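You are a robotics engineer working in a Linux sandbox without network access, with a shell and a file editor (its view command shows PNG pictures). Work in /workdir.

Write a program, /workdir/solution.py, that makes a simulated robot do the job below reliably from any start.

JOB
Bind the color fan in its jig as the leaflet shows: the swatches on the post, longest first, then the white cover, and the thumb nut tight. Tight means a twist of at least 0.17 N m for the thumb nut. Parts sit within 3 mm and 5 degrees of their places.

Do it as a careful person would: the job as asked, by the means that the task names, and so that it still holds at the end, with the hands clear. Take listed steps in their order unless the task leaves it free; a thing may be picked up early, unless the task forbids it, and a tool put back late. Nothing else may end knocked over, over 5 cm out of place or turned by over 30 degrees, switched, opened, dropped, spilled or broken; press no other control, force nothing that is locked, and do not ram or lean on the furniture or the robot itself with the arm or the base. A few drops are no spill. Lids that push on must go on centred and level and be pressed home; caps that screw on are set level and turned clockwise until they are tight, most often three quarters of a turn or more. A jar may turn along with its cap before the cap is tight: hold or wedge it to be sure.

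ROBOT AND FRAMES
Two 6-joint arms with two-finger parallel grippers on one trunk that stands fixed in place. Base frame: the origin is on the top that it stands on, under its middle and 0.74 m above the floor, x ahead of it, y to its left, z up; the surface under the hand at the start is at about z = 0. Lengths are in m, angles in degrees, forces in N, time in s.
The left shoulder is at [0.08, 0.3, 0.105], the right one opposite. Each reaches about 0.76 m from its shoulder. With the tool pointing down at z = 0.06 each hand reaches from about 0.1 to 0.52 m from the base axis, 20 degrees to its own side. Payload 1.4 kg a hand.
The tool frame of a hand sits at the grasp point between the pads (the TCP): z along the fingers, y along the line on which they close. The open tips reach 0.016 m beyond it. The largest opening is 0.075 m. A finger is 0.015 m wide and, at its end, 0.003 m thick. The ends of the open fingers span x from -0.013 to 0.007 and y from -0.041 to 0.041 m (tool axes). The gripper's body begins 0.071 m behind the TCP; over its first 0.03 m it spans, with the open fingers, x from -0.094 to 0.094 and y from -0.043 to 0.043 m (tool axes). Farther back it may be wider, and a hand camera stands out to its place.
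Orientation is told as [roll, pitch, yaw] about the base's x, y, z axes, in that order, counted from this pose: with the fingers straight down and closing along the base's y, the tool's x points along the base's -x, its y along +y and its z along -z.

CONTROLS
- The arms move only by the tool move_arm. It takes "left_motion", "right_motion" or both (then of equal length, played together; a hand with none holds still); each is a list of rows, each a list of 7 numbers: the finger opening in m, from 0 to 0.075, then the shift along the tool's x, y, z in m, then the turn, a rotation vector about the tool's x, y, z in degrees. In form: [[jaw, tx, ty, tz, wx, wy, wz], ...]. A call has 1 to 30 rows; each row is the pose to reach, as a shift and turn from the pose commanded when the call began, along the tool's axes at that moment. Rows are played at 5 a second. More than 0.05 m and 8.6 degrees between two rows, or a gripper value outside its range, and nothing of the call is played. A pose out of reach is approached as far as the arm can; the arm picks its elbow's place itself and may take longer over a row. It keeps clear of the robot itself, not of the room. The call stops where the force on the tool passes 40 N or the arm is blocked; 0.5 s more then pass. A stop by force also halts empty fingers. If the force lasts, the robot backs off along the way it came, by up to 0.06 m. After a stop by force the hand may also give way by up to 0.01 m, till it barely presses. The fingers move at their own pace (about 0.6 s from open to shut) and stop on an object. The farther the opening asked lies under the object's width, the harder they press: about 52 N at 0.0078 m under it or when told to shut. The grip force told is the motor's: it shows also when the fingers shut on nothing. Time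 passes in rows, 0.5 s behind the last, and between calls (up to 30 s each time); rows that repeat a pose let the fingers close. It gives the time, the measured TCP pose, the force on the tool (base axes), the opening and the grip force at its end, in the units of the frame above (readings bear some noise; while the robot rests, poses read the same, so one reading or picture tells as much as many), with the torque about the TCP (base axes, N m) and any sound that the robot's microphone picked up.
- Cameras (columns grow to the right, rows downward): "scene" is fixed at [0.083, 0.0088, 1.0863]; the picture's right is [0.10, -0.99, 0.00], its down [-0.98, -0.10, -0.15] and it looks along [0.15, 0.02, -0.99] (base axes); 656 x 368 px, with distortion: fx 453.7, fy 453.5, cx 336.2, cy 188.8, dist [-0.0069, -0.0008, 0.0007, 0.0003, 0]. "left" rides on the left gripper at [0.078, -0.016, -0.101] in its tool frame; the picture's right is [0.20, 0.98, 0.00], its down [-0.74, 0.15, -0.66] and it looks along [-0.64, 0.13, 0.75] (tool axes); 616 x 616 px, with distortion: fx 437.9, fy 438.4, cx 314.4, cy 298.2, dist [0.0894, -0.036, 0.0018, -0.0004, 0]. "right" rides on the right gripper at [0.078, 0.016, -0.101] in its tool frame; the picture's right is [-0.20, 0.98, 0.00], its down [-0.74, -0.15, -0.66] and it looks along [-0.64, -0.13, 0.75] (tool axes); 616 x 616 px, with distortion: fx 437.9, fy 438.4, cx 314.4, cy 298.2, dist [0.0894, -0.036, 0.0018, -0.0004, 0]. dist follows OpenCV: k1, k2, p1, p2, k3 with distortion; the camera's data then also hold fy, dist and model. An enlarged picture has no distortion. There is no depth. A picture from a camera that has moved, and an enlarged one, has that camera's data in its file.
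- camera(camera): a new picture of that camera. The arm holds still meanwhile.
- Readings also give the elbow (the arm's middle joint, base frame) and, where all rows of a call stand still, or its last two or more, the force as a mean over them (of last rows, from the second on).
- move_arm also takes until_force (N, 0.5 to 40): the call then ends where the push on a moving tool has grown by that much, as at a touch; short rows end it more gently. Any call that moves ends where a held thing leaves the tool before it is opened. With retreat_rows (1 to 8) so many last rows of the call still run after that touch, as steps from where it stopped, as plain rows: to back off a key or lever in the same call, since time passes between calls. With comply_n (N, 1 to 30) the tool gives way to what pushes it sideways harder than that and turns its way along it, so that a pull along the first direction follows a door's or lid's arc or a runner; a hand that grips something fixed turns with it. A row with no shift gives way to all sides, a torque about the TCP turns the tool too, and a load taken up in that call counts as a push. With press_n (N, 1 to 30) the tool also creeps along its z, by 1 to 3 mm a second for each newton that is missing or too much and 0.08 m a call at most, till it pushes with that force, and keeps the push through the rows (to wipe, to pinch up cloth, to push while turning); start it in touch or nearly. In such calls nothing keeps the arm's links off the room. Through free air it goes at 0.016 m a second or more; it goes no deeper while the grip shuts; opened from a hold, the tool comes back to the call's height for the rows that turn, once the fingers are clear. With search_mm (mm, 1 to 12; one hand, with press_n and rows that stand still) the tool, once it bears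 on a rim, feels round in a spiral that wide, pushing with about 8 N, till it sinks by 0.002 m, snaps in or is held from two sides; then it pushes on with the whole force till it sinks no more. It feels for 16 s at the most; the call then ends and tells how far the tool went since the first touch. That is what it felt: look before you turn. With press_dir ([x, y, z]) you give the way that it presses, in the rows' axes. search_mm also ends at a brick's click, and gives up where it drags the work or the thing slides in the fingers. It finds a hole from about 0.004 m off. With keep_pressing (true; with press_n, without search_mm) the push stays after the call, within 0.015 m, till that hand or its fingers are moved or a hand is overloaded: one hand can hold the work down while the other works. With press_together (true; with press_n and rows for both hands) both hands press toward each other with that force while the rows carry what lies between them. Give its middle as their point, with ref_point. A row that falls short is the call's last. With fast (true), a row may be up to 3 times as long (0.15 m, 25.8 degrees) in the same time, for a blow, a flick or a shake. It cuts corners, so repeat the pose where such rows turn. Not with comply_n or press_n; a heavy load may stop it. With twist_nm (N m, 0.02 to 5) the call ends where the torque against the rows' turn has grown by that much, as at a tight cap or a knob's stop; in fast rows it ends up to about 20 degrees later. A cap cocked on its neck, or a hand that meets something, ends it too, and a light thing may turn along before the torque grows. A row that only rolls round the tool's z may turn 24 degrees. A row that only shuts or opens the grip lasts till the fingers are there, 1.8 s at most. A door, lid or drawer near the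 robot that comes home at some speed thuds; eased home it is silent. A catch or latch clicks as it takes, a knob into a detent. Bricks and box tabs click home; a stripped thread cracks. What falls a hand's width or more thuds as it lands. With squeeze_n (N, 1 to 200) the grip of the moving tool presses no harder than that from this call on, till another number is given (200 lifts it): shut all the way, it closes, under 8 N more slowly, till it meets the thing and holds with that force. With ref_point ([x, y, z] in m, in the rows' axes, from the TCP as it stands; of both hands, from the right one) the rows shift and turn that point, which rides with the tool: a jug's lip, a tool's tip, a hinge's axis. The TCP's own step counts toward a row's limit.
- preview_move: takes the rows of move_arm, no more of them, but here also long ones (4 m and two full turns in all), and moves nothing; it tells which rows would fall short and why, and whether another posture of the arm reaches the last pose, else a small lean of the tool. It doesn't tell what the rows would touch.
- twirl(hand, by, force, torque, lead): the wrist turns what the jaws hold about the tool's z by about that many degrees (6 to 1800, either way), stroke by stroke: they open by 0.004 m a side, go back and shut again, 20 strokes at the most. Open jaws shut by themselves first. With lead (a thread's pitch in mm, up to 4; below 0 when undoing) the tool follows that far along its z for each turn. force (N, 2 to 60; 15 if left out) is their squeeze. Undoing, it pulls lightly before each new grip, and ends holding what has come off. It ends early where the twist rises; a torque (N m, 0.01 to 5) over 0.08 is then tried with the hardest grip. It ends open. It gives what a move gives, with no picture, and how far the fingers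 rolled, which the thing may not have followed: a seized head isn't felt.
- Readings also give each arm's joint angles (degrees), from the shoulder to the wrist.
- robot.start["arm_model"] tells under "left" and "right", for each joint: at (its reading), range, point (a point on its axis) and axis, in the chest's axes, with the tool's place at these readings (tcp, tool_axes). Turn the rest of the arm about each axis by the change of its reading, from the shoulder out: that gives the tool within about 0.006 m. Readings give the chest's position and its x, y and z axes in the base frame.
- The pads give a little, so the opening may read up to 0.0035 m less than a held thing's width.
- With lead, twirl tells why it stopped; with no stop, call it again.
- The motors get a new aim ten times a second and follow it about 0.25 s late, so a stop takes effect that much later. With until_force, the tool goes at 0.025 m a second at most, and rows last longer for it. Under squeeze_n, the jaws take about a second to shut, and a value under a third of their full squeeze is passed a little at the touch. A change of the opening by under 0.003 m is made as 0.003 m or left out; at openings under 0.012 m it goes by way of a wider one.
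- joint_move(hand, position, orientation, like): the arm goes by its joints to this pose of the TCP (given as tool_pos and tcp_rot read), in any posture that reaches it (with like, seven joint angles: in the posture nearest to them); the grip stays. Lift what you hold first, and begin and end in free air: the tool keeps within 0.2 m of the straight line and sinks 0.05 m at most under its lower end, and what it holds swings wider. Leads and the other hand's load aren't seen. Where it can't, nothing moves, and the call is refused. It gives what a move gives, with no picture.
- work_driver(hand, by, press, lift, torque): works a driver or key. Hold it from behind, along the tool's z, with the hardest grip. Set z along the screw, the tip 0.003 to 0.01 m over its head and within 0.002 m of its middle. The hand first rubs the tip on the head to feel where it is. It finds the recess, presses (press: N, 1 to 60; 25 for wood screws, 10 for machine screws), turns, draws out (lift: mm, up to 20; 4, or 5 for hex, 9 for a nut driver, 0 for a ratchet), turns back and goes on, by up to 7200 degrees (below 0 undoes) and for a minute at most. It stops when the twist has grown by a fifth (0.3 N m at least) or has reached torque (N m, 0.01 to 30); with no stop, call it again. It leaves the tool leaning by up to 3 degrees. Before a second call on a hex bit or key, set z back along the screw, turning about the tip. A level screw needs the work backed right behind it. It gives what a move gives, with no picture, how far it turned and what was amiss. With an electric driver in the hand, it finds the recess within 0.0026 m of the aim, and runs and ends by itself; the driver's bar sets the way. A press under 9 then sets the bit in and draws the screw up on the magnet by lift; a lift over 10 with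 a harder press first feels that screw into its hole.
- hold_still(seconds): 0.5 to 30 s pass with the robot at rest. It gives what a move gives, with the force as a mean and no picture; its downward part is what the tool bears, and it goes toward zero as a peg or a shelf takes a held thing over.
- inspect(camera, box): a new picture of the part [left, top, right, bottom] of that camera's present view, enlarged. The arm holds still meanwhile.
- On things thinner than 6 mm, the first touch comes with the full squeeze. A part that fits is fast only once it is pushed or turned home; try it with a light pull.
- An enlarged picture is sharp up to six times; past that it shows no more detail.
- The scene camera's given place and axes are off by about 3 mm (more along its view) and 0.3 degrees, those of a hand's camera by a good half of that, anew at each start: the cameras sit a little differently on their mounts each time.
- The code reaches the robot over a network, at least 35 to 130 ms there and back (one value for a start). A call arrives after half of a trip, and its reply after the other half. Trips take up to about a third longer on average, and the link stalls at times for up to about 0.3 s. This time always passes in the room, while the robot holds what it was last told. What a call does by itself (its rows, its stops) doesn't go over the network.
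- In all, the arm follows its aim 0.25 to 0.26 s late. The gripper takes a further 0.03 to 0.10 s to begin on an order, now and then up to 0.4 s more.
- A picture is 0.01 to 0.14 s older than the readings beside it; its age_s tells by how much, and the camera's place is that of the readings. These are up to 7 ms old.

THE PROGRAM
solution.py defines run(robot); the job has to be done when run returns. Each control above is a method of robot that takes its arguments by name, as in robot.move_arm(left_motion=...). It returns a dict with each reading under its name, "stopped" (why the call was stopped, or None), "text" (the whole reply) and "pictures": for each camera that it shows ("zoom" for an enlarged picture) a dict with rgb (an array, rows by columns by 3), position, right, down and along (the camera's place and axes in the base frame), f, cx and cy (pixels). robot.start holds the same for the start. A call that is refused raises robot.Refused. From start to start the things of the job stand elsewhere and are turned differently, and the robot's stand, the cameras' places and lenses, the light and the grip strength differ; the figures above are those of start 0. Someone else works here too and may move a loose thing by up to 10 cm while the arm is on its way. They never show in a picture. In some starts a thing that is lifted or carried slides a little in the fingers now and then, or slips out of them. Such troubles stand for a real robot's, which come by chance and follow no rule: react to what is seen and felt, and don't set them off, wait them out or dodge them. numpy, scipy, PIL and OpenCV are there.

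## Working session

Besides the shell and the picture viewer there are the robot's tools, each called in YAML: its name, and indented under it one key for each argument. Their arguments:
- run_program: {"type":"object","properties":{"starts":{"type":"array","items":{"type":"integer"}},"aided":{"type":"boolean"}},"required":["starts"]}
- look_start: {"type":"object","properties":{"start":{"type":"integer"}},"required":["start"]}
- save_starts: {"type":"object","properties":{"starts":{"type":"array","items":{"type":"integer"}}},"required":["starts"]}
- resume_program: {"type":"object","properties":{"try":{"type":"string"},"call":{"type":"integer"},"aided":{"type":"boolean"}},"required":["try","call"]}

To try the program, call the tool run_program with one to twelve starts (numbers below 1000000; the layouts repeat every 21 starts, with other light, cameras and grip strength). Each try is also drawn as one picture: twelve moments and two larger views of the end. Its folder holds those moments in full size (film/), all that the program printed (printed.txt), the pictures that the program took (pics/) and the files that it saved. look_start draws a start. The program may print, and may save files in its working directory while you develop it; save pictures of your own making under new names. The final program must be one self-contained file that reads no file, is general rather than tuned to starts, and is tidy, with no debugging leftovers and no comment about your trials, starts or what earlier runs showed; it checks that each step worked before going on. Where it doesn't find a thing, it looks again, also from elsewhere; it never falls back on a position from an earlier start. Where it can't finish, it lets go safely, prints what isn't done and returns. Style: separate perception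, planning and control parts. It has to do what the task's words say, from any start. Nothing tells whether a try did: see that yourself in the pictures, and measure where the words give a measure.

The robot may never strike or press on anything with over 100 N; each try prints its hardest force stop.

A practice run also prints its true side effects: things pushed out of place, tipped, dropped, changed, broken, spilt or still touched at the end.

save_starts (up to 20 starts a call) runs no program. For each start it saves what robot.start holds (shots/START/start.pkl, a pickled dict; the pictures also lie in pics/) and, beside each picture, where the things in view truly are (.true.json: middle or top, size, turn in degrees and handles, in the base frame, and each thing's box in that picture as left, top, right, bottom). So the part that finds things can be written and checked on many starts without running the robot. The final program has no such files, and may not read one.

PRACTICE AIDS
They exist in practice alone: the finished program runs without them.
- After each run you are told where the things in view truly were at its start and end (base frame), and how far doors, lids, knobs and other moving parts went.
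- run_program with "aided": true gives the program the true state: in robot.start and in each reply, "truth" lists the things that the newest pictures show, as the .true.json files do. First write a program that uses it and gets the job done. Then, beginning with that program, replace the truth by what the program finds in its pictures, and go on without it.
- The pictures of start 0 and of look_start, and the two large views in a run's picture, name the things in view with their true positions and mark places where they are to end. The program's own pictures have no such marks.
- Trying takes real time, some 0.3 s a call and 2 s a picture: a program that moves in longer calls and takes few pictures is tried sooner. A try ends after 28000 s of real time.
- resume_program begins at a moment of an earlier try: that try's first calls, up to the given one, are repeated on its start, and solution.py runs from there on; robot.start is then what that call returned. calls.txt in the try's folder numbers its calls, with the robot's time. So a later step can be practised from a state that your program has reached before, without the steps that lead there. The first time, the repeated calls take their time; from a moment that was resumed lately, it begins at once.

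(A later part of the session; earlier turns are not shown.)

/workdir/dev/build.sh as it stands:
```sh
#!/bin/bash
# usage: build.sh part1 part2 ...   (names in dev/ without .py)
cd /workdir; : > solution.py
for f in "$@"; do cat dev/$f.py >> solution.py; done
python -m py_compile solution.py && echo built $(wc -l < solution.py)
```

View /workdir/m.png

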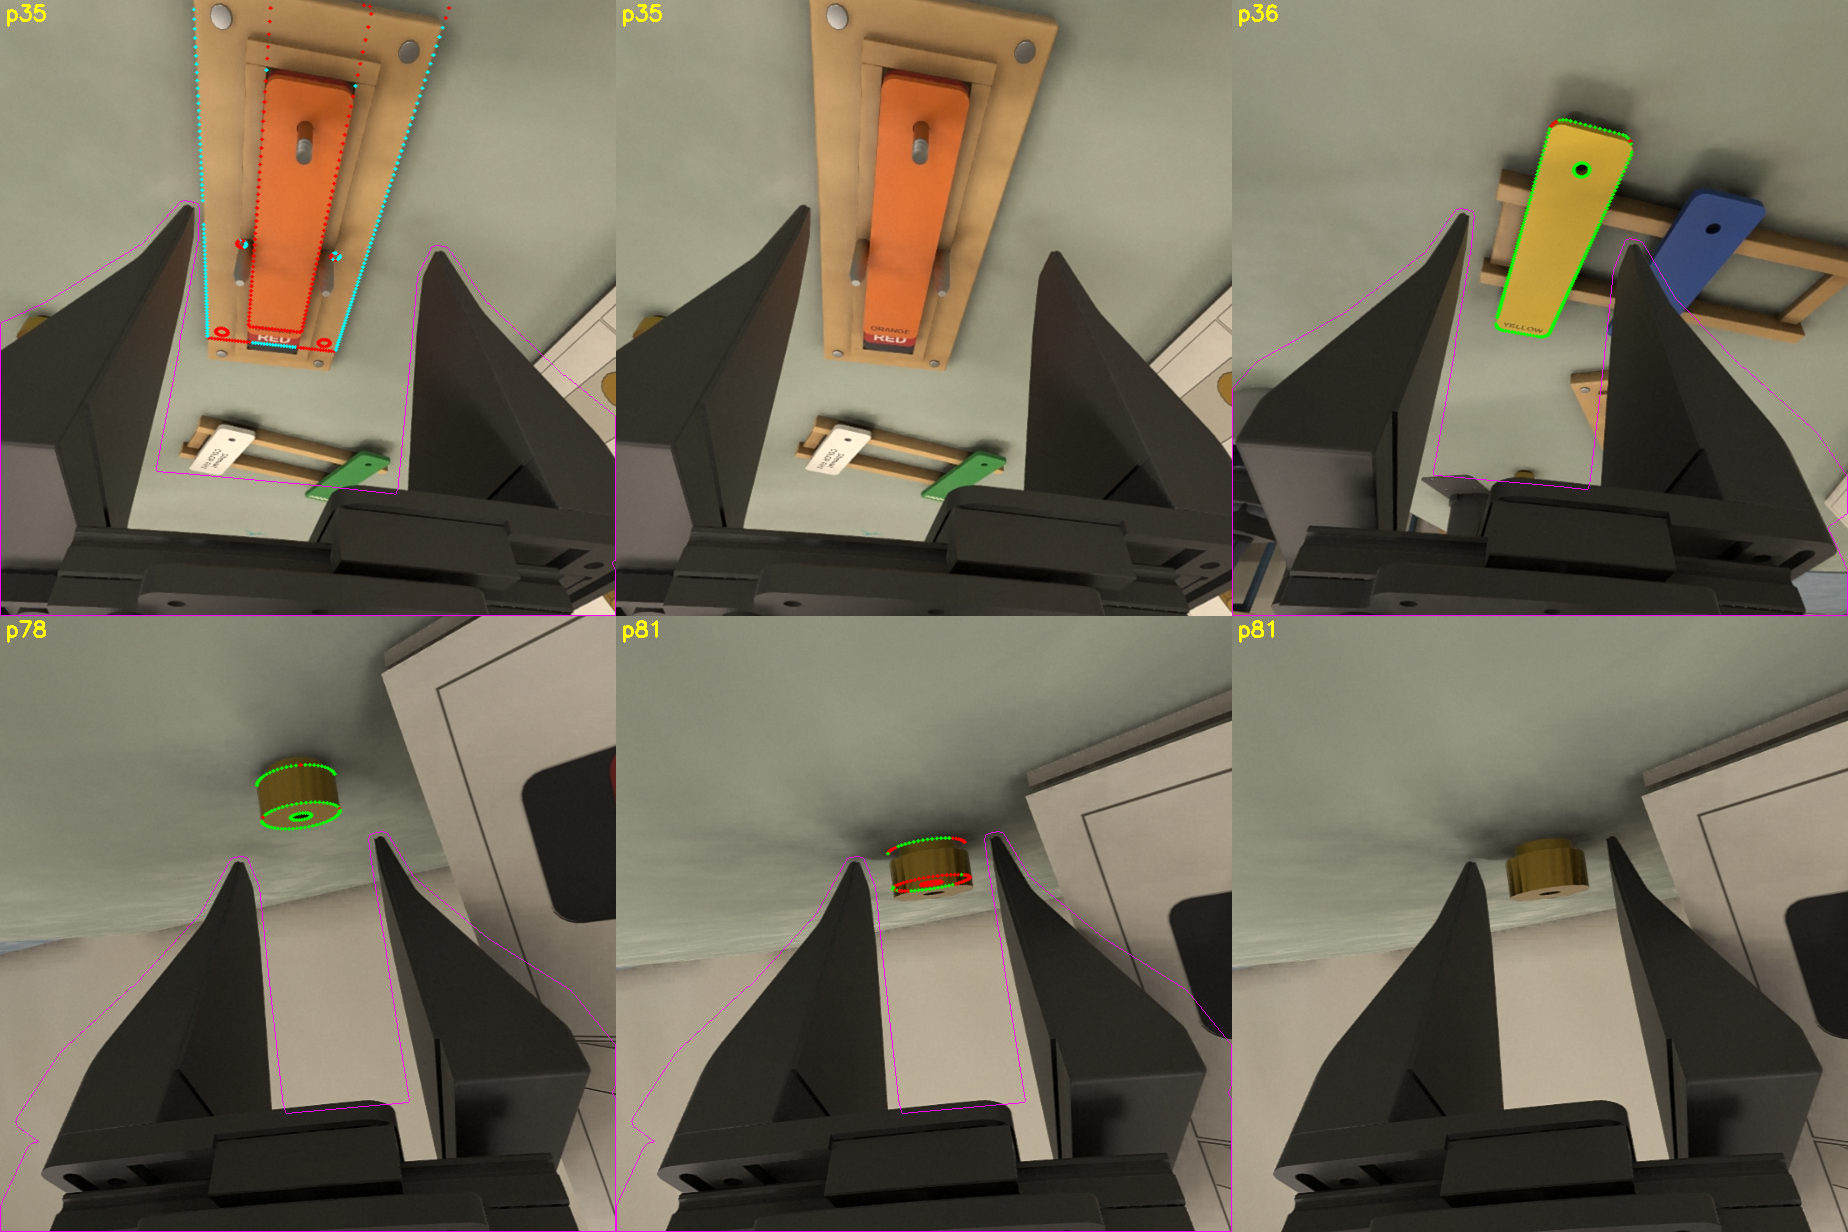

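```bash
cd /workdir; wc -l dev/p*.py; cat dev/b.sh; cat dev/p1_common.py dev/p1b_shapes.py
```

```text
  100 dev/p1_common.py
   81 dev/p1b_shapes.py
  178 dev/p2_fit.py
  317 dev/p3_outline.py
  181 dev/p3b_map.py
  127 dev/p4_arm.py
  311 dev/p5_plan.py
  205 dev/p6_hand.py
  365 dev/p7_job.py
 1865 total
#!/bin/bash
/workdir/dev/build.sh p1_common p1b_shapes p2_fit p3_outline p3b_map p4_arm p5_plan p6_hand p7_job "$@"
"""Bind a color fan: swatches and cover onto the post of the jig, then the thumb nut.

The file has four parts: geometry, perception, planning and control.
Lengths are in metres; angles are in degrees where nothing else is said.
Poses are 4 x 4 matrices; a_in_b is the pose of a in the frame of b.
"""
import functools
import heapq
import itertools
from collections import namedtuple

import cv2
import numpy as np
from scipy.spatial.transform import Rotation

# --------------------------------------------------------------------------------------
# Geometry
# --------------------------------------------------------------------------------------

X, Y, Z = np.eye(3)
FINGERS_DOWN = np.diag([-1.0, 1.0, -1.0, 1.0])


def frame(rotation=np.eye(3), position=(0, 0, 0)):
    pose = np.eye(4)
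    pose[:3, :3], pose[:3, 3] = rotation, position
    return pose


def shift(x=0.0, y=0.0, z=0.0):
    return frame(position=(x, y, z))


def turn(axis, degrees):
    return frame(Rotation.from_rotvec(np.asarray(axis) * np.radians(degrees)).as_matrix())


def flat(position, yaw):
    """A level pose."""
    return shift(*position) @ turn(Z, yaw)


def inverse(pose):
    return frame(pose[:3, :3].T, -pose[:3, :3].T @ pose[:3, 3])


def carry(pose, points):
    return np.asarray(points) @ pose[:3, :3].T + pose[:3, 3]


def from_step(step):
    """The pose given by a shift and a rotation vector in radians."""
    return frame(Rotation.from_rotvec(step[3:]).as_matrix(), step[:3])


def to_step(pose):
    return np.r_[pose[:3, 3], Rotation.from_matrix(pose[:3, :3]).as_rotvec()]


def gap_between(a, b):
    """Distance and angle between two poses."""
    step = to_step(inverse(a) @ b)
    return np.linalg.norm(step[:3]), np.degrees(np.linalg.norm(step[3:]))


def blend(a, b, share):
    return a @ from_step(to_step(inverse(a) @ b) * share)


def yaw_of(pose):
    return np.degrees(np.arctan2(pose[1, 0], pose[0, 0]))


def lean_of(pose):
    """Angle between the pose's z and the vertical."""
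    return np.degrees(np.arccos(np.clip(pose[2, 2], -1, 1)))


def wrap(degrees):
    return (degrees + 180) % 360 - 180


def unit(vectors):
    return vectors / np.maximum(np.linalg.norm(vectors, axis=-1, keepdims=True), 1e-12)


def box_corners(xs, ys, zs):
    return np.array(list(itertools.product(xs, ys, zs)), float)


def circle(radius, count=24):
    angles = np.linspace(0, 2 * np.pi, count, endpoint=False)
    return radius * np.c_[np.cos(angles), np.sin(angles), np.zeros(count)]


def spread(position, tilt, yaw):
    """Covariance of a pose: position in metres (one number or three), angles in degrees."""
    return np.diag(np.r_[np.ones(3) * position, np.radians([tilt, tilt, yaw])] ** 2)


# --------------------------------------------------------------------------------------
# Geometry: the shapes of the things and of the hand
# --------------------------------------------------------------------------------------

# A part is a rounded prism. Its frame sits on its underside, on the axis of its hole, with x
# toward its label; `back` is the way from the hole to the nearer end, `seat` its place's height.
# The nut's wheel stands on a narrower collar, which is `foot` high and hidden from above.
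Part = namedtuple("Part", "name colour length back width height corner seat foot", defaults=[0.0])
SWATCHES = [Part(name, name.split()[0], length, 0.017, 0.034, 0.004, 0.006, 0.014 + 0.004 * i)
            for i, (name, length) in enumerate([
                ("red swatch", 0.170), ("orange swatch", 0.156), ("yellow swatch", 0.142),
                ("green swatch", 0.128), ("blue swatch", 0.114), ("white cover", 0.100)])]
COVER = SWATCHES[-1]
NUT = Part("thumb nut", "brass", 0.0248, 0.0124, 0.0248, 0.015, 0.0124, 0.038, 0.0039)
PARTS = SWATCHES + [NUT]
HOLE_RADIUS = 0.0033

# The jig's frame sits on the table under the post, with x toward the labels.
PLATE_X, PLATE_Y, PLATE_TOP, PLATE_BEVEL = (-0.040, 0.190), 0.045, 0.010, 0.0012
POCKET_X, POCKET_Y, POCKET_TOP = (-0.01755, 0.1676), 0.01755, 0.0134
SCREWS = [np.array([x, y, 0.0107]) for x in (-0.030, 0.180) for y in (-0.035, 0.035)]
PINS = [np.array([0.072, y, 0.0]) for y in (-0.0215, 0.0215)]
PIN_RADIUS, PIN_TOP, PIN_TOP_RADIUS = 0.004, 0.043, 0.00205
POST_RADIUS, POST_TOP = 0.003, 0.046
POST_STEP = 0.036   # here the shank ends and the thinner thread begins

# The rails of a drying rest cross under a swatch, this far to either side of its middle.
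RAIL_OFFSET, RAIL_WIDTH, RAIL_TOP = 0.030, 0.010, 0.012

# The leaflet's frame sits at the middle of its foot, with x toward its back.
LEAFLET_WIDTH, LEAFLET_TOP, LEAFLET_DEPTH = 0.42, (0.138, 0.265), 0.195

# Cross-sections of a finger in the tool's frame: z, the two ends in x, the thickness.
FINGER = np.array([(0.016, -0.0055, 0.0055, 0.003), (-0.010, -0.027, 0.007, 0.007),
                   (-0.035, -0.050, 0.009, 0.017), (-0.050, -0.075, 0.010, 0.026),
                   (-0.062, -0.085, 0.010, 0.028)])
TIP = FINGER[0, 0]
WIDE_OPEN = 0.075


def rim_of(part, pitch=0.002):
    """Points round a part's underside, and the outward directions there."""
    x0, x1 = part.corner - part.back, part.length - part.back - part.corner
    y = part.width / 2 - part.corner
    centres = np.array([(x1, y, 0), (x0, y, 0), (x0, -y, 0), (x1, -y, 0)])
    count = max(2, int(np.pi / 2 * part.corner / pitch * 1.5))
    arcs = np.roll(circle(1.0, 8 * count), -1, 0)[::2].reshape(4, count, 3)
    points, outward = [], []
    for start, end, arc, side in zip(centres, np.roll(centres, -1, 0), arcs, (Y, -X, -Y, X)):
        count = int(np.linalg.norm(end - start) / pitch + 0.5)
        line = start + (np.arange(count)[:, None] + 0.5) / max(count, 1) * (end - start)
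        points += [start + part.corner * arc, line + part.corner * side]
        outward += [arc, np.tile(side, (count, 1))]
    return np.vstack(points), np.vstack(outward)


def entry_of(part):
    """The height under which a part is surely on the post; the nut soon stops on the thread."""
    return POST_TOP - (0.0012 if part is NUT else 0.003)


def body_of(part):
    rim = rim_of(part, 0.006)[0]
    return np.vstack([rim + part.foot * Z, rim + part.height * Z])


def leaflet_body():
    section = [(0, 0), LEAFLET_TOP, (LEAFLET_DEPTH, 0)]
    return np.array([(x, side * LEAFLET_WIDTH / 2, z) for x, z in section for side in (-1, 1)])


def gripper_bodies(gap):
    """Convex bodies, in the tool's frame, that cover the fingers and their slide."""
    bodies = [box_corners((-0.090, 0.008), np.linspace(-0.045, 0.045, 5), (-0.066, -0.080))]
    for side in (-1, 1):
        rings = [box_corners((x0, x1), side * (gap / 2 + np.array([0, thick])), (z,))
                 for z, x0, x1, thick in FINGER]
        bodies += [np.vstack(pair) for pair in zip(rings, rings[1:])]
    return bodies
```

```bash
cd /workdir; cat dev/p2_fit.py dev/p3_outline.py
```

```text
# --------------------------------------------------------------------------------------
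# Perception: pictures and the fitting of outlines
# --------------------------------------------------------------------------------------

class Picture:
    """A picture with its camera; `hidden` marks the pixels that the robot itself covers."""

    def __init__(self, data):
        self.rgb = np.ascontiguousarray(data["rgb"], np.float32)
        axes = np.array([data["right"], data["down"], data["along"]]).T
        self.pose = frame(Rotation.from_matrix(axes).as_matrix(), data["position"])
        self.focal = np.array([data["f"], data.get("fy", data["f"])])
        self.centre = np.array([data["cx"], data["cy"]])
        self.dist = data.get("dist")
        self.hidden = np.zeros(self.rgb.shape[:2], np.uint8)

    def pixels(self, points):
        """Where points, given in the camera's frame, appear."""
        xy = points[..., :2] / np.maximum(points[..., 2:], 1e-3)
        if self.dist is not None:
            k1, k2, p1, p2, k3 = self.dist
            x, y = xy[..., 0], xy[..., 1]
            r2 = np.minimum(x * x + y * y, 1.5)
            gain = 1 + r2 * (k1 + r2 * (k2 + r2 * k3))
            xy = np.stack([x * gain + 2 * p1 * x * y + p2 * (r2 + 2 * x * x),
                           y * gain + p1 * (r2 + 2 * y * y) + 2 * p2 * x * y], -1)
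        return np.clip(xy * self.focal + self.centre, -2e4, 2e4)

    def colours(self, pixels):
        grid = pixels.reshape(len(pixels), -1, 2).astype(np.float32)
        found = cv2.remap(self.rgb, grid, None, cv2.INTER_LINEAR, borderMode=cv2.BORDER_REPLICATE)
        return found.reshape(pixels.shape[:-1] + (3,))

    def shows(self, pixels, hidden=None):
        hidden = self.hidden if hidden is None else hidden
        u, v = np.moveaxis(np.rint(pixels).astype(int), -1, 0)
        height, width = hidden.shape
        inside = (u >= 1) & (v >= 1) & (u < width - 1) & (v < height - 1)
        return inside & (hidden[np.clip(v, 0, height - 1), np.clip(u, 0, width - 1)] == 0)

    def table_colour(self):
        """The middle one of the picture's greyish colours."""
        colours = self.rgb[::4, ::4][self.hidden[::4, ::4] == 0]
        high, low = colours.max(1), colours.min(1)
        grey = colours[(high > 50) & (low > 0.66 * high)]
        return np.median(grey, 0) if len(grey) > 100 else np.full(3, 128.0)

    def hide(self, bodies, margin):
        """Mark convex bodies, given in the map's frame, as hidden."""
        self.hidden = self.covered_by([carry(inverse(self.pose), b) for b in bodies], margin)

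    def covered_by(self, bodies, margin=0.0):
        """`hidden` with convex bodies added, each given by points in the camera's frame."""
        mask = self.hidden.copy()
        for body in bodies:
            body = body[body[:, 2] > 0.01]
            if len(body) < 3:
                continue
            hull = cv2.convexHull(np.rint(self.pixels(body)).astype(np.int32))
            cv2.fillConvexPoly(mask, hull, 1)
            width = int(2 * margin * self.focal[0] / body[:, 2].mean())
            if width:
                cv2.polylines(mask, [hull], True, 1, min(width, 200))
        return mask


# Points on edges, with the edge's direction and the way from the inside to the outside.
# `measure` turns colours into a number that falls by about one across such an edge.
Edges = namedtuple("Edges", "name points along outward measure")
Fit = namedtuple("Fit", "pose covariance found expected")


def ring_edges(name, centre, radius, measure, inward=False, count=16):
    outward = circle(1.0, count)
    return Edges(name, centre + radius * outward, np.cross(Z, outward),
                 -outward if inward else outward, measure)


def line_edges(name, start, end, outward, measure, pitch=0.002):
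    start, end = np.array(start, float), np.array(end, float)
    count = max(2, int(np.linalg.norm(end - start) / pitch + 0.3))
    points = start + (np.arange(count)[:, None] + 0.5) / count * (end - start)
    return Edges(name, points, np.tile(unit(end - start), (count, 1)),
                 np.tile(outward, (count, 1)), measure)


def some_edges(edges, keep):
    return edges._replace(points=edges.points[keep], along=edges.along[keep],
                          outward=edges.outward[keep])


def trace_edges(picture, pose, edges, reach, hidden):
    """Search across each edge point, `reach` metres to either side, for the edge in the picture.

    Returns the points in view, the edge's pixels, its normals and which were found.
    """
    points = carry(pose, edges.points)
    pixels = picture.pixels(points)
    along = unit(picture.pixels(carry(pose, edges.points + 1e-4 * edges.along)) - pixels)
    normal = along[:, ::-1] * [1, -1]
    outward = picture.pixels(carry(pose, edges.points + 1e-4 * edges.outward)) - pixels
    normal *= np.where(np.sum(normal * outward, 1) < 0, -1, 1)[:, None]
    seen = (points[:, 2] > 0.02) & picture.shows(pixels + 4 * normal, hidden) \
        & picture.shows(pixels - 4 * normal, hidden)
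    if not seen.any():
        return None
    pixels, along, normal = pixels[seen], along[seen], normal[seen]
    width = np.clip(reach * picture.focal[0] / points[seen, 2], 1.5, 60)[:, None]
    steps = np.arange(-np.ceil(width.max()) - 4, np.ceil(width.max()) + 4.1, 0.5)
    across = pixels[:, None] + steps[:, None] * normal[:, None]
    colours = np.mean([picture.colours(across + k * along[:, None]) for k in (-1.5, 0, 1.5)], 0)
    offsets = np.arange(-3, 3.1, 0.5)
    kernel = -offsets * np.exp(-0.5 * (offsets / 1.2) ** 2)
    kernel /= kernel[kernel > 0].sum()
    fall = cv2.filter2D(edges.measure(colours).astype(np.float32), -1, kernel[None],
                        borderType=cv2.BORDER_REPLICATE)
    peak = np.zeros(fall.shape, bool)
    peak[:, 1:-1] = (fall[:, 1:-1] >= fall[:, :-2]) & (fall[:, 1:-1] > fall[:, 2:])
    usable = peak & (np.abs(steps) <= width) & picture.shows(across, hidden)
    rating = np.where(usable, fall * np.exp(-0.5 * (steps / width) ** 2), 0)
    best = np.clip(rating.argmax(1), 1, len(steps) - 2)
    rows = np.arange(len(best))
    before, top, after = (fall[rows, best + k] for k in (-1, 0, 1))
    fine = 0.25 * (before - after) / np.minimum(before - 2 * top + after, -1e-6)
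    where = steps[best] + np.clip(fine, -0.5, 0.5)
    found = (rating[rows, best] > 0) & (top > 0.15)
    return edges.points[seen], pixels + where[:, None] * normal, normal, found


def fit_outline(picture, outline, prior, covariance, reaches, bodies=(), hidden=None, start=None):
    """The pose of a thing in the camera's frame that lays its edges on those in the picture.

    `outline(eye, reach)` gives the edges as seen from the point `eye` of the thing's frame;
    `bodies` are convex bodies in that frame which hide some of them.
    """
    pose = prior if start is None else start
    belief = np.linalg.inv(covariance)
    result = Fit(pose, covariance, {}, {})
    for reach in reaches:
        mask = picture.covered_by([carry(pose, body) for body in bodies], 0.0007)
        if hidden is not None:
            mask |= hidden
        traced = [(edges.name, trace_edges(picture, pose, edges, reach, mask))
                  for edges in outline(inverse(pose)[:3, 3], reach) if len(edges.points)]
        traced = [(name, trace) for name, trace in traced if trace is not None]
        if not traced:
            break
        names = np.concatenate([[name] * len(trace[0]) for name, trace in traced])
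        points, pixels, normal, found = (np.concatenate(c) for c in zip(*[t for _, t in traced]))
        per_metre = picture.focal[0] / carry(pose, points)[:, 2]

        def misses(guess):
            return np.sum((picture.pixels(carry(guess, points)) - pixels) * normal, 1)

        for share in (1.0, 0.6, 0.4, 0.3, 0.25):
            miss = misses(pose)
            slopes = np.array([misses(pose @ from_step(s * 1e-5)) - miss
                               for s in np.eye(6)]).T / 1e-5
            scale = np.maximum(share * reach * per_metre, 0.7)
            weight = found / (1 + (miss / scale) ** 2) ** 2 / np.maximum(0.5 * scale, 1.0) ** 2
            knowledge = belief + slopes.T @ (slopes * weight[:, None])
            pull = belief @ to_step(inverse(prior) @ pose) + slopes.T @ (weight * miss)
            pose = pose @ from_step(-np.linalg.solve(knowledge, pull))
        good = found & (np.abs(misses(pose)) < np.maximum(0.0004 * per_metre, 1.0))
        kinds = sorted(set(names))
        result = Fit(pose, np.linalg.inv(knowledge),
                     {kind: int(good[names == kind].sum()) for kind in kinds},
                     {kind: int((names == kind).sum()) for kind in kinds})
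    return result


def agreement(fit, *kinds):
    """The share of the expected edge points that were found where the fit puts them."""
    kinds = kinds or fit.expected
    return sum(fit.found.get(k, 0) for k in kinds) / max(1, sum(fit.expected.get(k, 0) for k in kinds))


# --------------------------------------------------------------------------------------
# Perception: colours and outlines of the things
# --------------------------------------------------------------------------------------

# Hue, its tolerance and the range of saturation, with the table's colour counted as grey.
TINTS = {"red": (0, 11, 0.42, 1.1), "orange": (20, 8, 0.60, 1.1), "yellow": (45, 9, 0.50, 1.1),
         "green": (129, 35, 0.25, 1.1), "blue": (227, 30, 0.35, 1.1),
         "brass": (39, 10, 0.50, 1.1), "wood": (30, 11, 0.27, 0.62)}


def ramp(values, middle, width):
    return np.clip(0.5 + (values - middle) / width, 0, 1)


def hsv_of(colours):
    rows = np.ascontiguousarray(colours, np.float32).reshape(-1, 1, 3)
    return np.moveaxis(cv2.cvtColor(rows, cv2.COLOR_RGB2HSV).reshape(colours.shape), -1, 0)


def evidence(name, colours, darkest=0.2):
    """From 0 to 1, how well colours (relative to the table's) suit a named one."""
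    hue, saturation, value = hsv_of(colours)
    if name == "white":  # brighter than the table, and less green
        rosy = np.minimum(colours[..., 0], colours[..., 2]) / np.maximum(colours[..., 1], 0.01) - 1
        return ramp(value + 3 * np.clip(rosy, -0.02, 0.04), 1.2, 0.16) * ramp(-saturation, -0.22, 0.1)
    if name == "black":
        return ramp(-value, -0.65, 0.2) * ramp(-saturation, -0.35, 0.1)
    middle, tolerance, least, most = TINTS[name]
    return ramp(-np.abs(wrap(hue - middle)), -tolerance, 0.5 * tolerance) * ramp(value, darkest, 0.1) \
        * ramp(saturation, least, 0.12) * ramp(-saturation, -most, 0.12)


def woodiness(colours):
    return (colours[..., 0] - colours[..., 2]) / 100


def greyness(colours):
    return 3 * colours.min(-1) / (colours.max(-1) + 5) + colours.min(-1) / 100


def darkness(colours):
    return -2 * np.log(colours.mean(-1) + 5)


def contrast(colours):
    """The measure that best parts the two sides of the edge near the middle of each row."""
    middle = colours.shape[1] // 2
    change = colours[:, middle - 9:middle - 3].mean(1) - colours[:, middle + 4:middle + 10].mean(1)
    size = np.linalg.norm(change, axis=1, keepdims=True)
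    return np.einsum("ijk,ik->ij", colours, unit(change) / np.maximum(size, 35.0))


def fingertip_outline(gap):
    """The edges of the two fingertips that the hand's own camera sees, in the tool's frame."""
    edges = []
    for side in (-1, 1):
        for out, *ends in [(1, (0.0055, 0.0032, 0.014), (0.0062, 0.0048, 0.002)),
                           (-1, (0.004, 0, TIP), (-0.004, 0, TIP)),
                           (-1, (-0.0066, 0, 0.0145), (-0.0195, 0, 0.0))]:
            start, end = (np.array(ends) + gap / 2 * Y) * [1, side, 1]
            edges.append(line_edges("finger", start, end, out * side * Y, darkness, 0.0012))
    return lambda eye, reach: edges


def jig_outline(eye, reach):
    """The edges of the jig's wood: round the plate, the pocket and the screws; and the pins' tops."""
    def sides(xs, y):
        return [(np.array([xs[0], -y, 0]), np.array([xs[0], y, 0]), -X),
                (np.array([xs[1], -y, 0]), np.array([xs[1], y, 0]), X),
                (np.array([xs[0], y, 0]), np.array([xs[1], y, 0]), Y),
                (np.array([xs[0], -y, 0]), np.array([xs[1], -y, 0]), -Y)]

    edges = []
    for start, end, out in sides(PLATE_X, PLATE_Y):
        height = PLATE_BEVEL if (eye - start) @ out > 0 else PLATE_TOP - PLATE_BEVEL
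        ray = unit(np.array([(eye - start) @ out, eye[2] - height]))
        offset = height * Z + PLATE_BEVEL * ((ray[1] - 1) * out - ray[0] * Z)
        edges.append(line_edges("end" if out[0] else "side", start + offset, end + offset, out,
                                woodiness, 0.002 if out[0] else 0.003))
    for start, end, out in sides(POCKET_X, POCKET_Y):
        edges.append(line_edges("pocket", start + POCKET_TOP * Z, end + POCKET_TOP * Z, -out,
                                woodiness, 0.002 if out[0] else 0.004))
    if reach < 0.004:
        edges += [ring_edges("end", at, 0.004, woodiness, inward=True) for at in SCREWS]
    if reach < 0.0015:
        edges += [ring_edges("pin", pin + PIN_TOP * Z, PIN_TOP_RADIUS, contrast) for pin in PINS]
    elif reach < 0.004:
        edges += [ring_edges("pin", pin + PIN_TOP * Z, PIN_TOP_RADIUS, greyness) for pin in PINS]
    return edges


def leaflet_outline(table):
    """The foot and the lower halves of the sides of the leaflet's board."""
    def paper(colours):
        return evidence("white", colours / table)

    half, (x, z) = LEAFLET_WIDTH / 2, np.multiply(LEAFLET_TOP, 0.6)
    edges = [line_edges("foot", (0, -half, 0), (0, half, 0), -X, paper, 0.008)]
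    edges += [line_edges("side", (0, side * half, 0), (x, side * half, z), side * Y, paper, 0.005)
              for side in (-1, 1)]
    return lambda eye, reach: edges


def part_outline(part, table):
    """A part's silhouette, found by its colour; from close by also its top face and its hole."""
    def tint(colours):
        if part.colour == "white":
            return 3 * np.log(colours.min(-1) + 10)
        return evidence(part.colour, colours / table, 0.1)

    points, outward = rim_of(part)
    along = np.cross(Z, outward)
    ends = np.abs(outward[:, 0]) > 0.5
    bottom, top = points + part.foot * Z, points + part.height * Z

    def outline(eye, reach):
        facing = np.sum(unit(eye - bottom) * outward, 1)
        fine = reach < 0.0015
        rim = Edges("side", np.where(facing[:, None] > 0, bottom, top), along, outward,
                    contrast if fine else tint)
        edges = [some_edges(rim, ~ends), some_edges(rim, ends)._replace(name="end")]
        if fine:
            brink = Edges("brink", top, along, outward, contrast)
            edges += [some_edges(brink, facing * (part.height - part.foot) > 0.002),
                      ring_edges("hole", part.height * Z, HOLE_RADIUS, contrast, True, 24)]
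        return edges
    return outline


def face_share(picture, part, pose, table):
    """The share of a part's top face that has the part's colour, of what is in view."""
    points, outward = rim_of(part)
    inner = carry(pose, points - 0.004 * outward + part.height * Z)
    pixels = picture.pixels(inner)
    seen = picture.shows(pixels) & (inner[:, 2] > 0.02)
    if seen.sum() < 8:
        return 0.0
    colours = picture.colours(pixels[seen]) / table
    if part.colour == "white":
        _, saturation, value = hsv_of(colours)
        return np.mean((saturation < 0.25) & (value > 0.5))
    return evidence(part.colour, colours, 0.1).mean()


# --------------------------------------------------------------------------------------
# Perception: finding things from above
# --------------------------------------------------------------------------------------

class TopView:
    """Pictures laid onto a square of a level plane, in colours relative to the table's."""

    def __init__(self, pictures, tables, centre, reach, pitch):
        self.pitch, self.height = pitch, centre[2]
        self.corner = np.array(centre[:2]) - reach
        steps = np.arange(0, 2 * reach, pitch)
        grid = np.dstack([*np.meshgrid(steps, steps), 0 * np.add.outer(steps, steps)])
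        grid += [*self.corner, self.height]
        self.colours = np.ones(grid.shape, np.float32)
        self.seen = np.zeros(grid.shape[:2], bool)
        for picture, table in zip(pictures, tables):
            points = carry(inverse(picture.pose), grid)
            pixels = picture.pixels(points)
            fresh = picture.shows(pixels) & (points[..., 2] > 0.02) & ~self.seen
            self.colours[fresh] = picture.colours(pixels)[fresh] / table
            self.seen |= fresh

    def cells(self, points):
        return (np.asarray(points)[..., :2] - self.corner) / self.pitch

    def sample(self, layer, points):
        cells = self.cells(points).astype(np.float32).reshape(-1, points.shape[-2], 2)
        found = cv2.remap(layer.astype(np.float32), cells, None, cv2.INTER_LINEAR)
        return found.reshape(points.shape[:-1])

    def ignore(self, points):
        """Count the convex area round these points as not seen."""
        mask = np.ones(self.seen.shape, np.uint8)
        cv2.fillConvexPoly(mask, cv2.convexHull(np.rint(self.cells(points)).astype(np.int32)), 0)
        self.seen &= mask > 0

    def layer(self, name):
        """The evidence for a colour; white is told against the brightness round about."""
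        colours = self.colours
        if name == "white":
            _, saturation, value = hsv_of(colours)
            grey = np.where(self.seen & (saturation < 0.2), value, 1.0)
            light = cv2.medianBlur(np.clip(100 * grey, 30, 255).astype(np.uint8),
                                   int(0.045 / self.pitch) * 2 + 1)
            colours = colours * (100 / light)[..., None]
        return evidence(name, colours) * self.seen

    def match(self, patches, yaws, within=None):
        """The best place for a pattern of (layer, (x0, x1, y0, y1), weight) rectangles."""
        size = int(max(np.hypot(max(-x0, x1), max(-y0, y1)) for _, (x0, x1, y0, y1), _ in patches)
                   / self.pitch) + 2
        top, left, bottom, right = within or (0, 0, *self.seen.shape)
        x, y = np.meshgrid(*[np.arange(-size, size + 1) * self.pitch] * 2)
        layers = {id(layer): np.pad(layer.astype(np.float32), size)[top:bottom + 2 * size, left:right + 2 * size]
                  for layer, _, _ in patches}
        best = (-np.inf, None)
        for yaw in yaws:
            cos, sin = np.cos(np.radians(yaw)), np.sin(np.radians(yaw))
            u, v = cos * x + sin * y, cos * y - sin * x
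            kernels = dict.fromkeys(layers, 0)
            for layer, (x0, x1, y0, y1), weight in patches:
                inside = ramp(np.minimum(u - x0, x1 - u), 0, self.pitch) \
                    * ramp(np.minimum(v - y0, y1 - v), 0, self.pitch)
                kernels[id(layer)] = kernels[id(layer)] + weight * inside * self.pitch ** 2
            score = sum(cv2.matchTemplate(layers[k], kernels[k].astype(np.float32), cv2.TM_CCORR)
                        for k in layers)
            row, column = np.unravel_index(score.argmax(), score.shape)
            if score[row, column] > best[0]:
                place = self.corner + self.pitch * np.array([left + column, top + row])
                best = (float(score[row, column]), flat((*place, 0), yaw))
        return best

    def blobs(self, layer, area, margin):
        """Windows round the largest patches of a layer, each with the direction of its length."""
        solid = cv2.morphologyEx((layer > 0.5).astype(np.uint8), cv2.MORPH_OPEN, np.ones((3, 3)))
        _, labels, stats, _ = cv2.connectedComponentsWithStats(solid)
        margin = int(margin / self.pitch)
        for label in 1 + np.argsort(-stats[1:, 4])[:6]:
            left, top, width, height, count = stats[label]
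            if count * self.pitch ** 2 > area:
                yield (max(top - margin, 0), max(left - margin, 0),
                       min(top + height + margin, len(layer)), min(left + width + margin, len(layer)))


def best_of(matches, least):
    score, pose = max(matches, key=lambda match: match[0], default=(-np.inf, None))
    return (score, pose) if score > least else (0.0, None)


def match_anywhere(view, patches, window):
    """Match a pattern that looks the same from both ends, first roughly and then finely."""
    yaw = yaw_of(view.match(patches, np.arange(0, 180, 9), window)[1])
    return view.match(patches, yaw + np.arange(-6, 7, 1.0), window)


def find_part(view, part):
    """A score and the level pose of a part whose top lies about in the view's plane."""
    layer = view.layer(part.colour)
    fits = (2 * layer - 1) * view.seen
    x, y = part.length / 2, part.width / 2
    area = part.length * part.width
    if part is NUT:
        core, gap, band = 0.0095, 0.018, 0.026
        patches = [(fits, (-core, core, -core, core), 1 / (2 * core) ** 2),
                   (layer, (-band, band, -band, band), -0.5 / (band ** 2 - gap ** 2)),
                   (layer, (-gap, gap, -gap, gap), 0.5 / (band ** 2 - gap ** 2))]
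        matches = [view.match(patches, [0], w) for w in view.blobs(layer, 0.25 * area, 0.01)]
    else:
        patches = [(fits, (-x, x, -y, y), 1 / area),
                   (layer, (-x - 0.012, x + 0.012, -y - 0.012, y + 0.012), -1 / area),
                   (layer, (-x - 0.002, x + 0.002, -y - 0.002, y + 0.002), 1 / area)]
        matches = [match_anywhere(view, patches, w) for w in view.blobs(layer, 0.15 * area, 0.04)]
    score, middle = best_of(matches, 0.3)
    if middle is None:
        return 0.0, None
    poses = [middle @ turn(Z, yaw) @ shift(part.back - x, 0, view.height - part.height)
             for yaw in (0, 180)]
    return score, max(poses, key=lambda pose: hole_score(view, layer, pose))


def hole_score(view, layer, pose):
    """How much a spot near the pose's origin looks like a hole; 0.3 where it is not seen."""
    centres = carry(pose, box_corners(np.arange(-0.004, 0.0041, 0.001), (-0.002, 0, 0.002), (0,)))
    if view.sample(view.seen, centres).min() < 0.5:
        return 0.3
    shade = layer * ramp(hsv_of(view.colours)[2] / np.median(
        view.sample(hsv_of(view.colours)[2], centres[:, None] + circle(0.008))), 0.7, 0.4)
    ring = view.sample(shade, centres[:, None] + circle(0.007))
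    core = view.sample(shade, centres[:, None] + circle(0.0015, 6))
    return (np.percentile(ring, 15, axis=1) - core.mean(1)).max()


def find_jig(view):
    """The jig's pose, from a view at the height of its pocket; None if it is not seen."""
    wood, black = view.layer("wood"), view.layer("black")
    fits = (2 * wood - 1) * view.seen
    x, y = np.ptp(PLATE_X) / 2, PLATE_Y
    pocket = np.array([-1, 1, 0, 0]) * np.ptp(POCKET_X) / 2 + np.array([0, 0, -1, 1]) * POCKET_Y
    area = 4 * x * y
    patches = [(fits, (-x, x, -y, y), 1 / area), (fits, pocket, -1 / area), (black, pocket, 1 / area),
               (wood, (-x - 0.02, x + 0.02, -y - 0.02, y + 0.02), -1 / area),
               (wood, (-x - 0.006, x + 0.006, -y - 0.006, y + 0.006), 1 / area)]
    _, middle = best_of([match_anywhere(view, patches, w) for w in view.blobs(wood, 0.1 * area, 0.03)], 0.3)
    if middle is None:
        return None
    poses = [middle @ turn(Z, yaw) @ shift(-np.mean(PLATE_X)) for yaw in (0, 180)]
    return max(poses, key=lambda pose: post_score(view, pose))


def post_score(view, jig):
    """How much the back cover's black is broken round the place of the post."""
    points = carry(jig, box_corners(np.arange(-0.011, 0.021, 0.001), np.arange(-0.012, 0.0121, 0.001), (0,)))
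    if view.sample(view.seen, points).mean() < 0.9:
        return 0.1
    value = view.sample(hsv_of(view.colours)[2], points)
    return np.ptp(np.percentile(value, [1, 99])) / np.median(value) - 0.2


def find_leaflet(view):
    """The leaflet's pose, from a view of the table; None if its foot is not seen."""
    white = evidence("white", view.colours) * view.seen
    paper = (2 * np.maximum(white, ramp(hsv_of(view.colours)[1], 0.3, 0.1) * 0.8) - 1) * view.seen
    half = LEAFLET_WIDTH / 2
    patches = [(paper, (0, 0.02, -half, half), 0.4), (paper, (0.02, 0.15, -half, half), 0.3),
               (paper, (-0.02, 0, -half, half), -0.3), (white, (-0.10, -0.02, -half, half), -1.0),
               (white, (0, 0.02, half, half + 0.03), -0.06), (white, (0, 0.02, -half - 0.03, -half), -0.06)]
    patches = [(layer, (x0, x1, y0, y1), weight / (x1 - x0) / (y1 - y0))
               for layer, (x0, x1, y0, y1), weight in patches]
    matches = [view.match(patches, [yaw]) for yaw in np.arange(-80, 81, 2.0)]
    facing = [(score, pose) for score, pose in matches if unit(pose[:3, 3]) @ pose[:3, 0] > 0.3]
    return best_of(facing, 0.4)[1]
```

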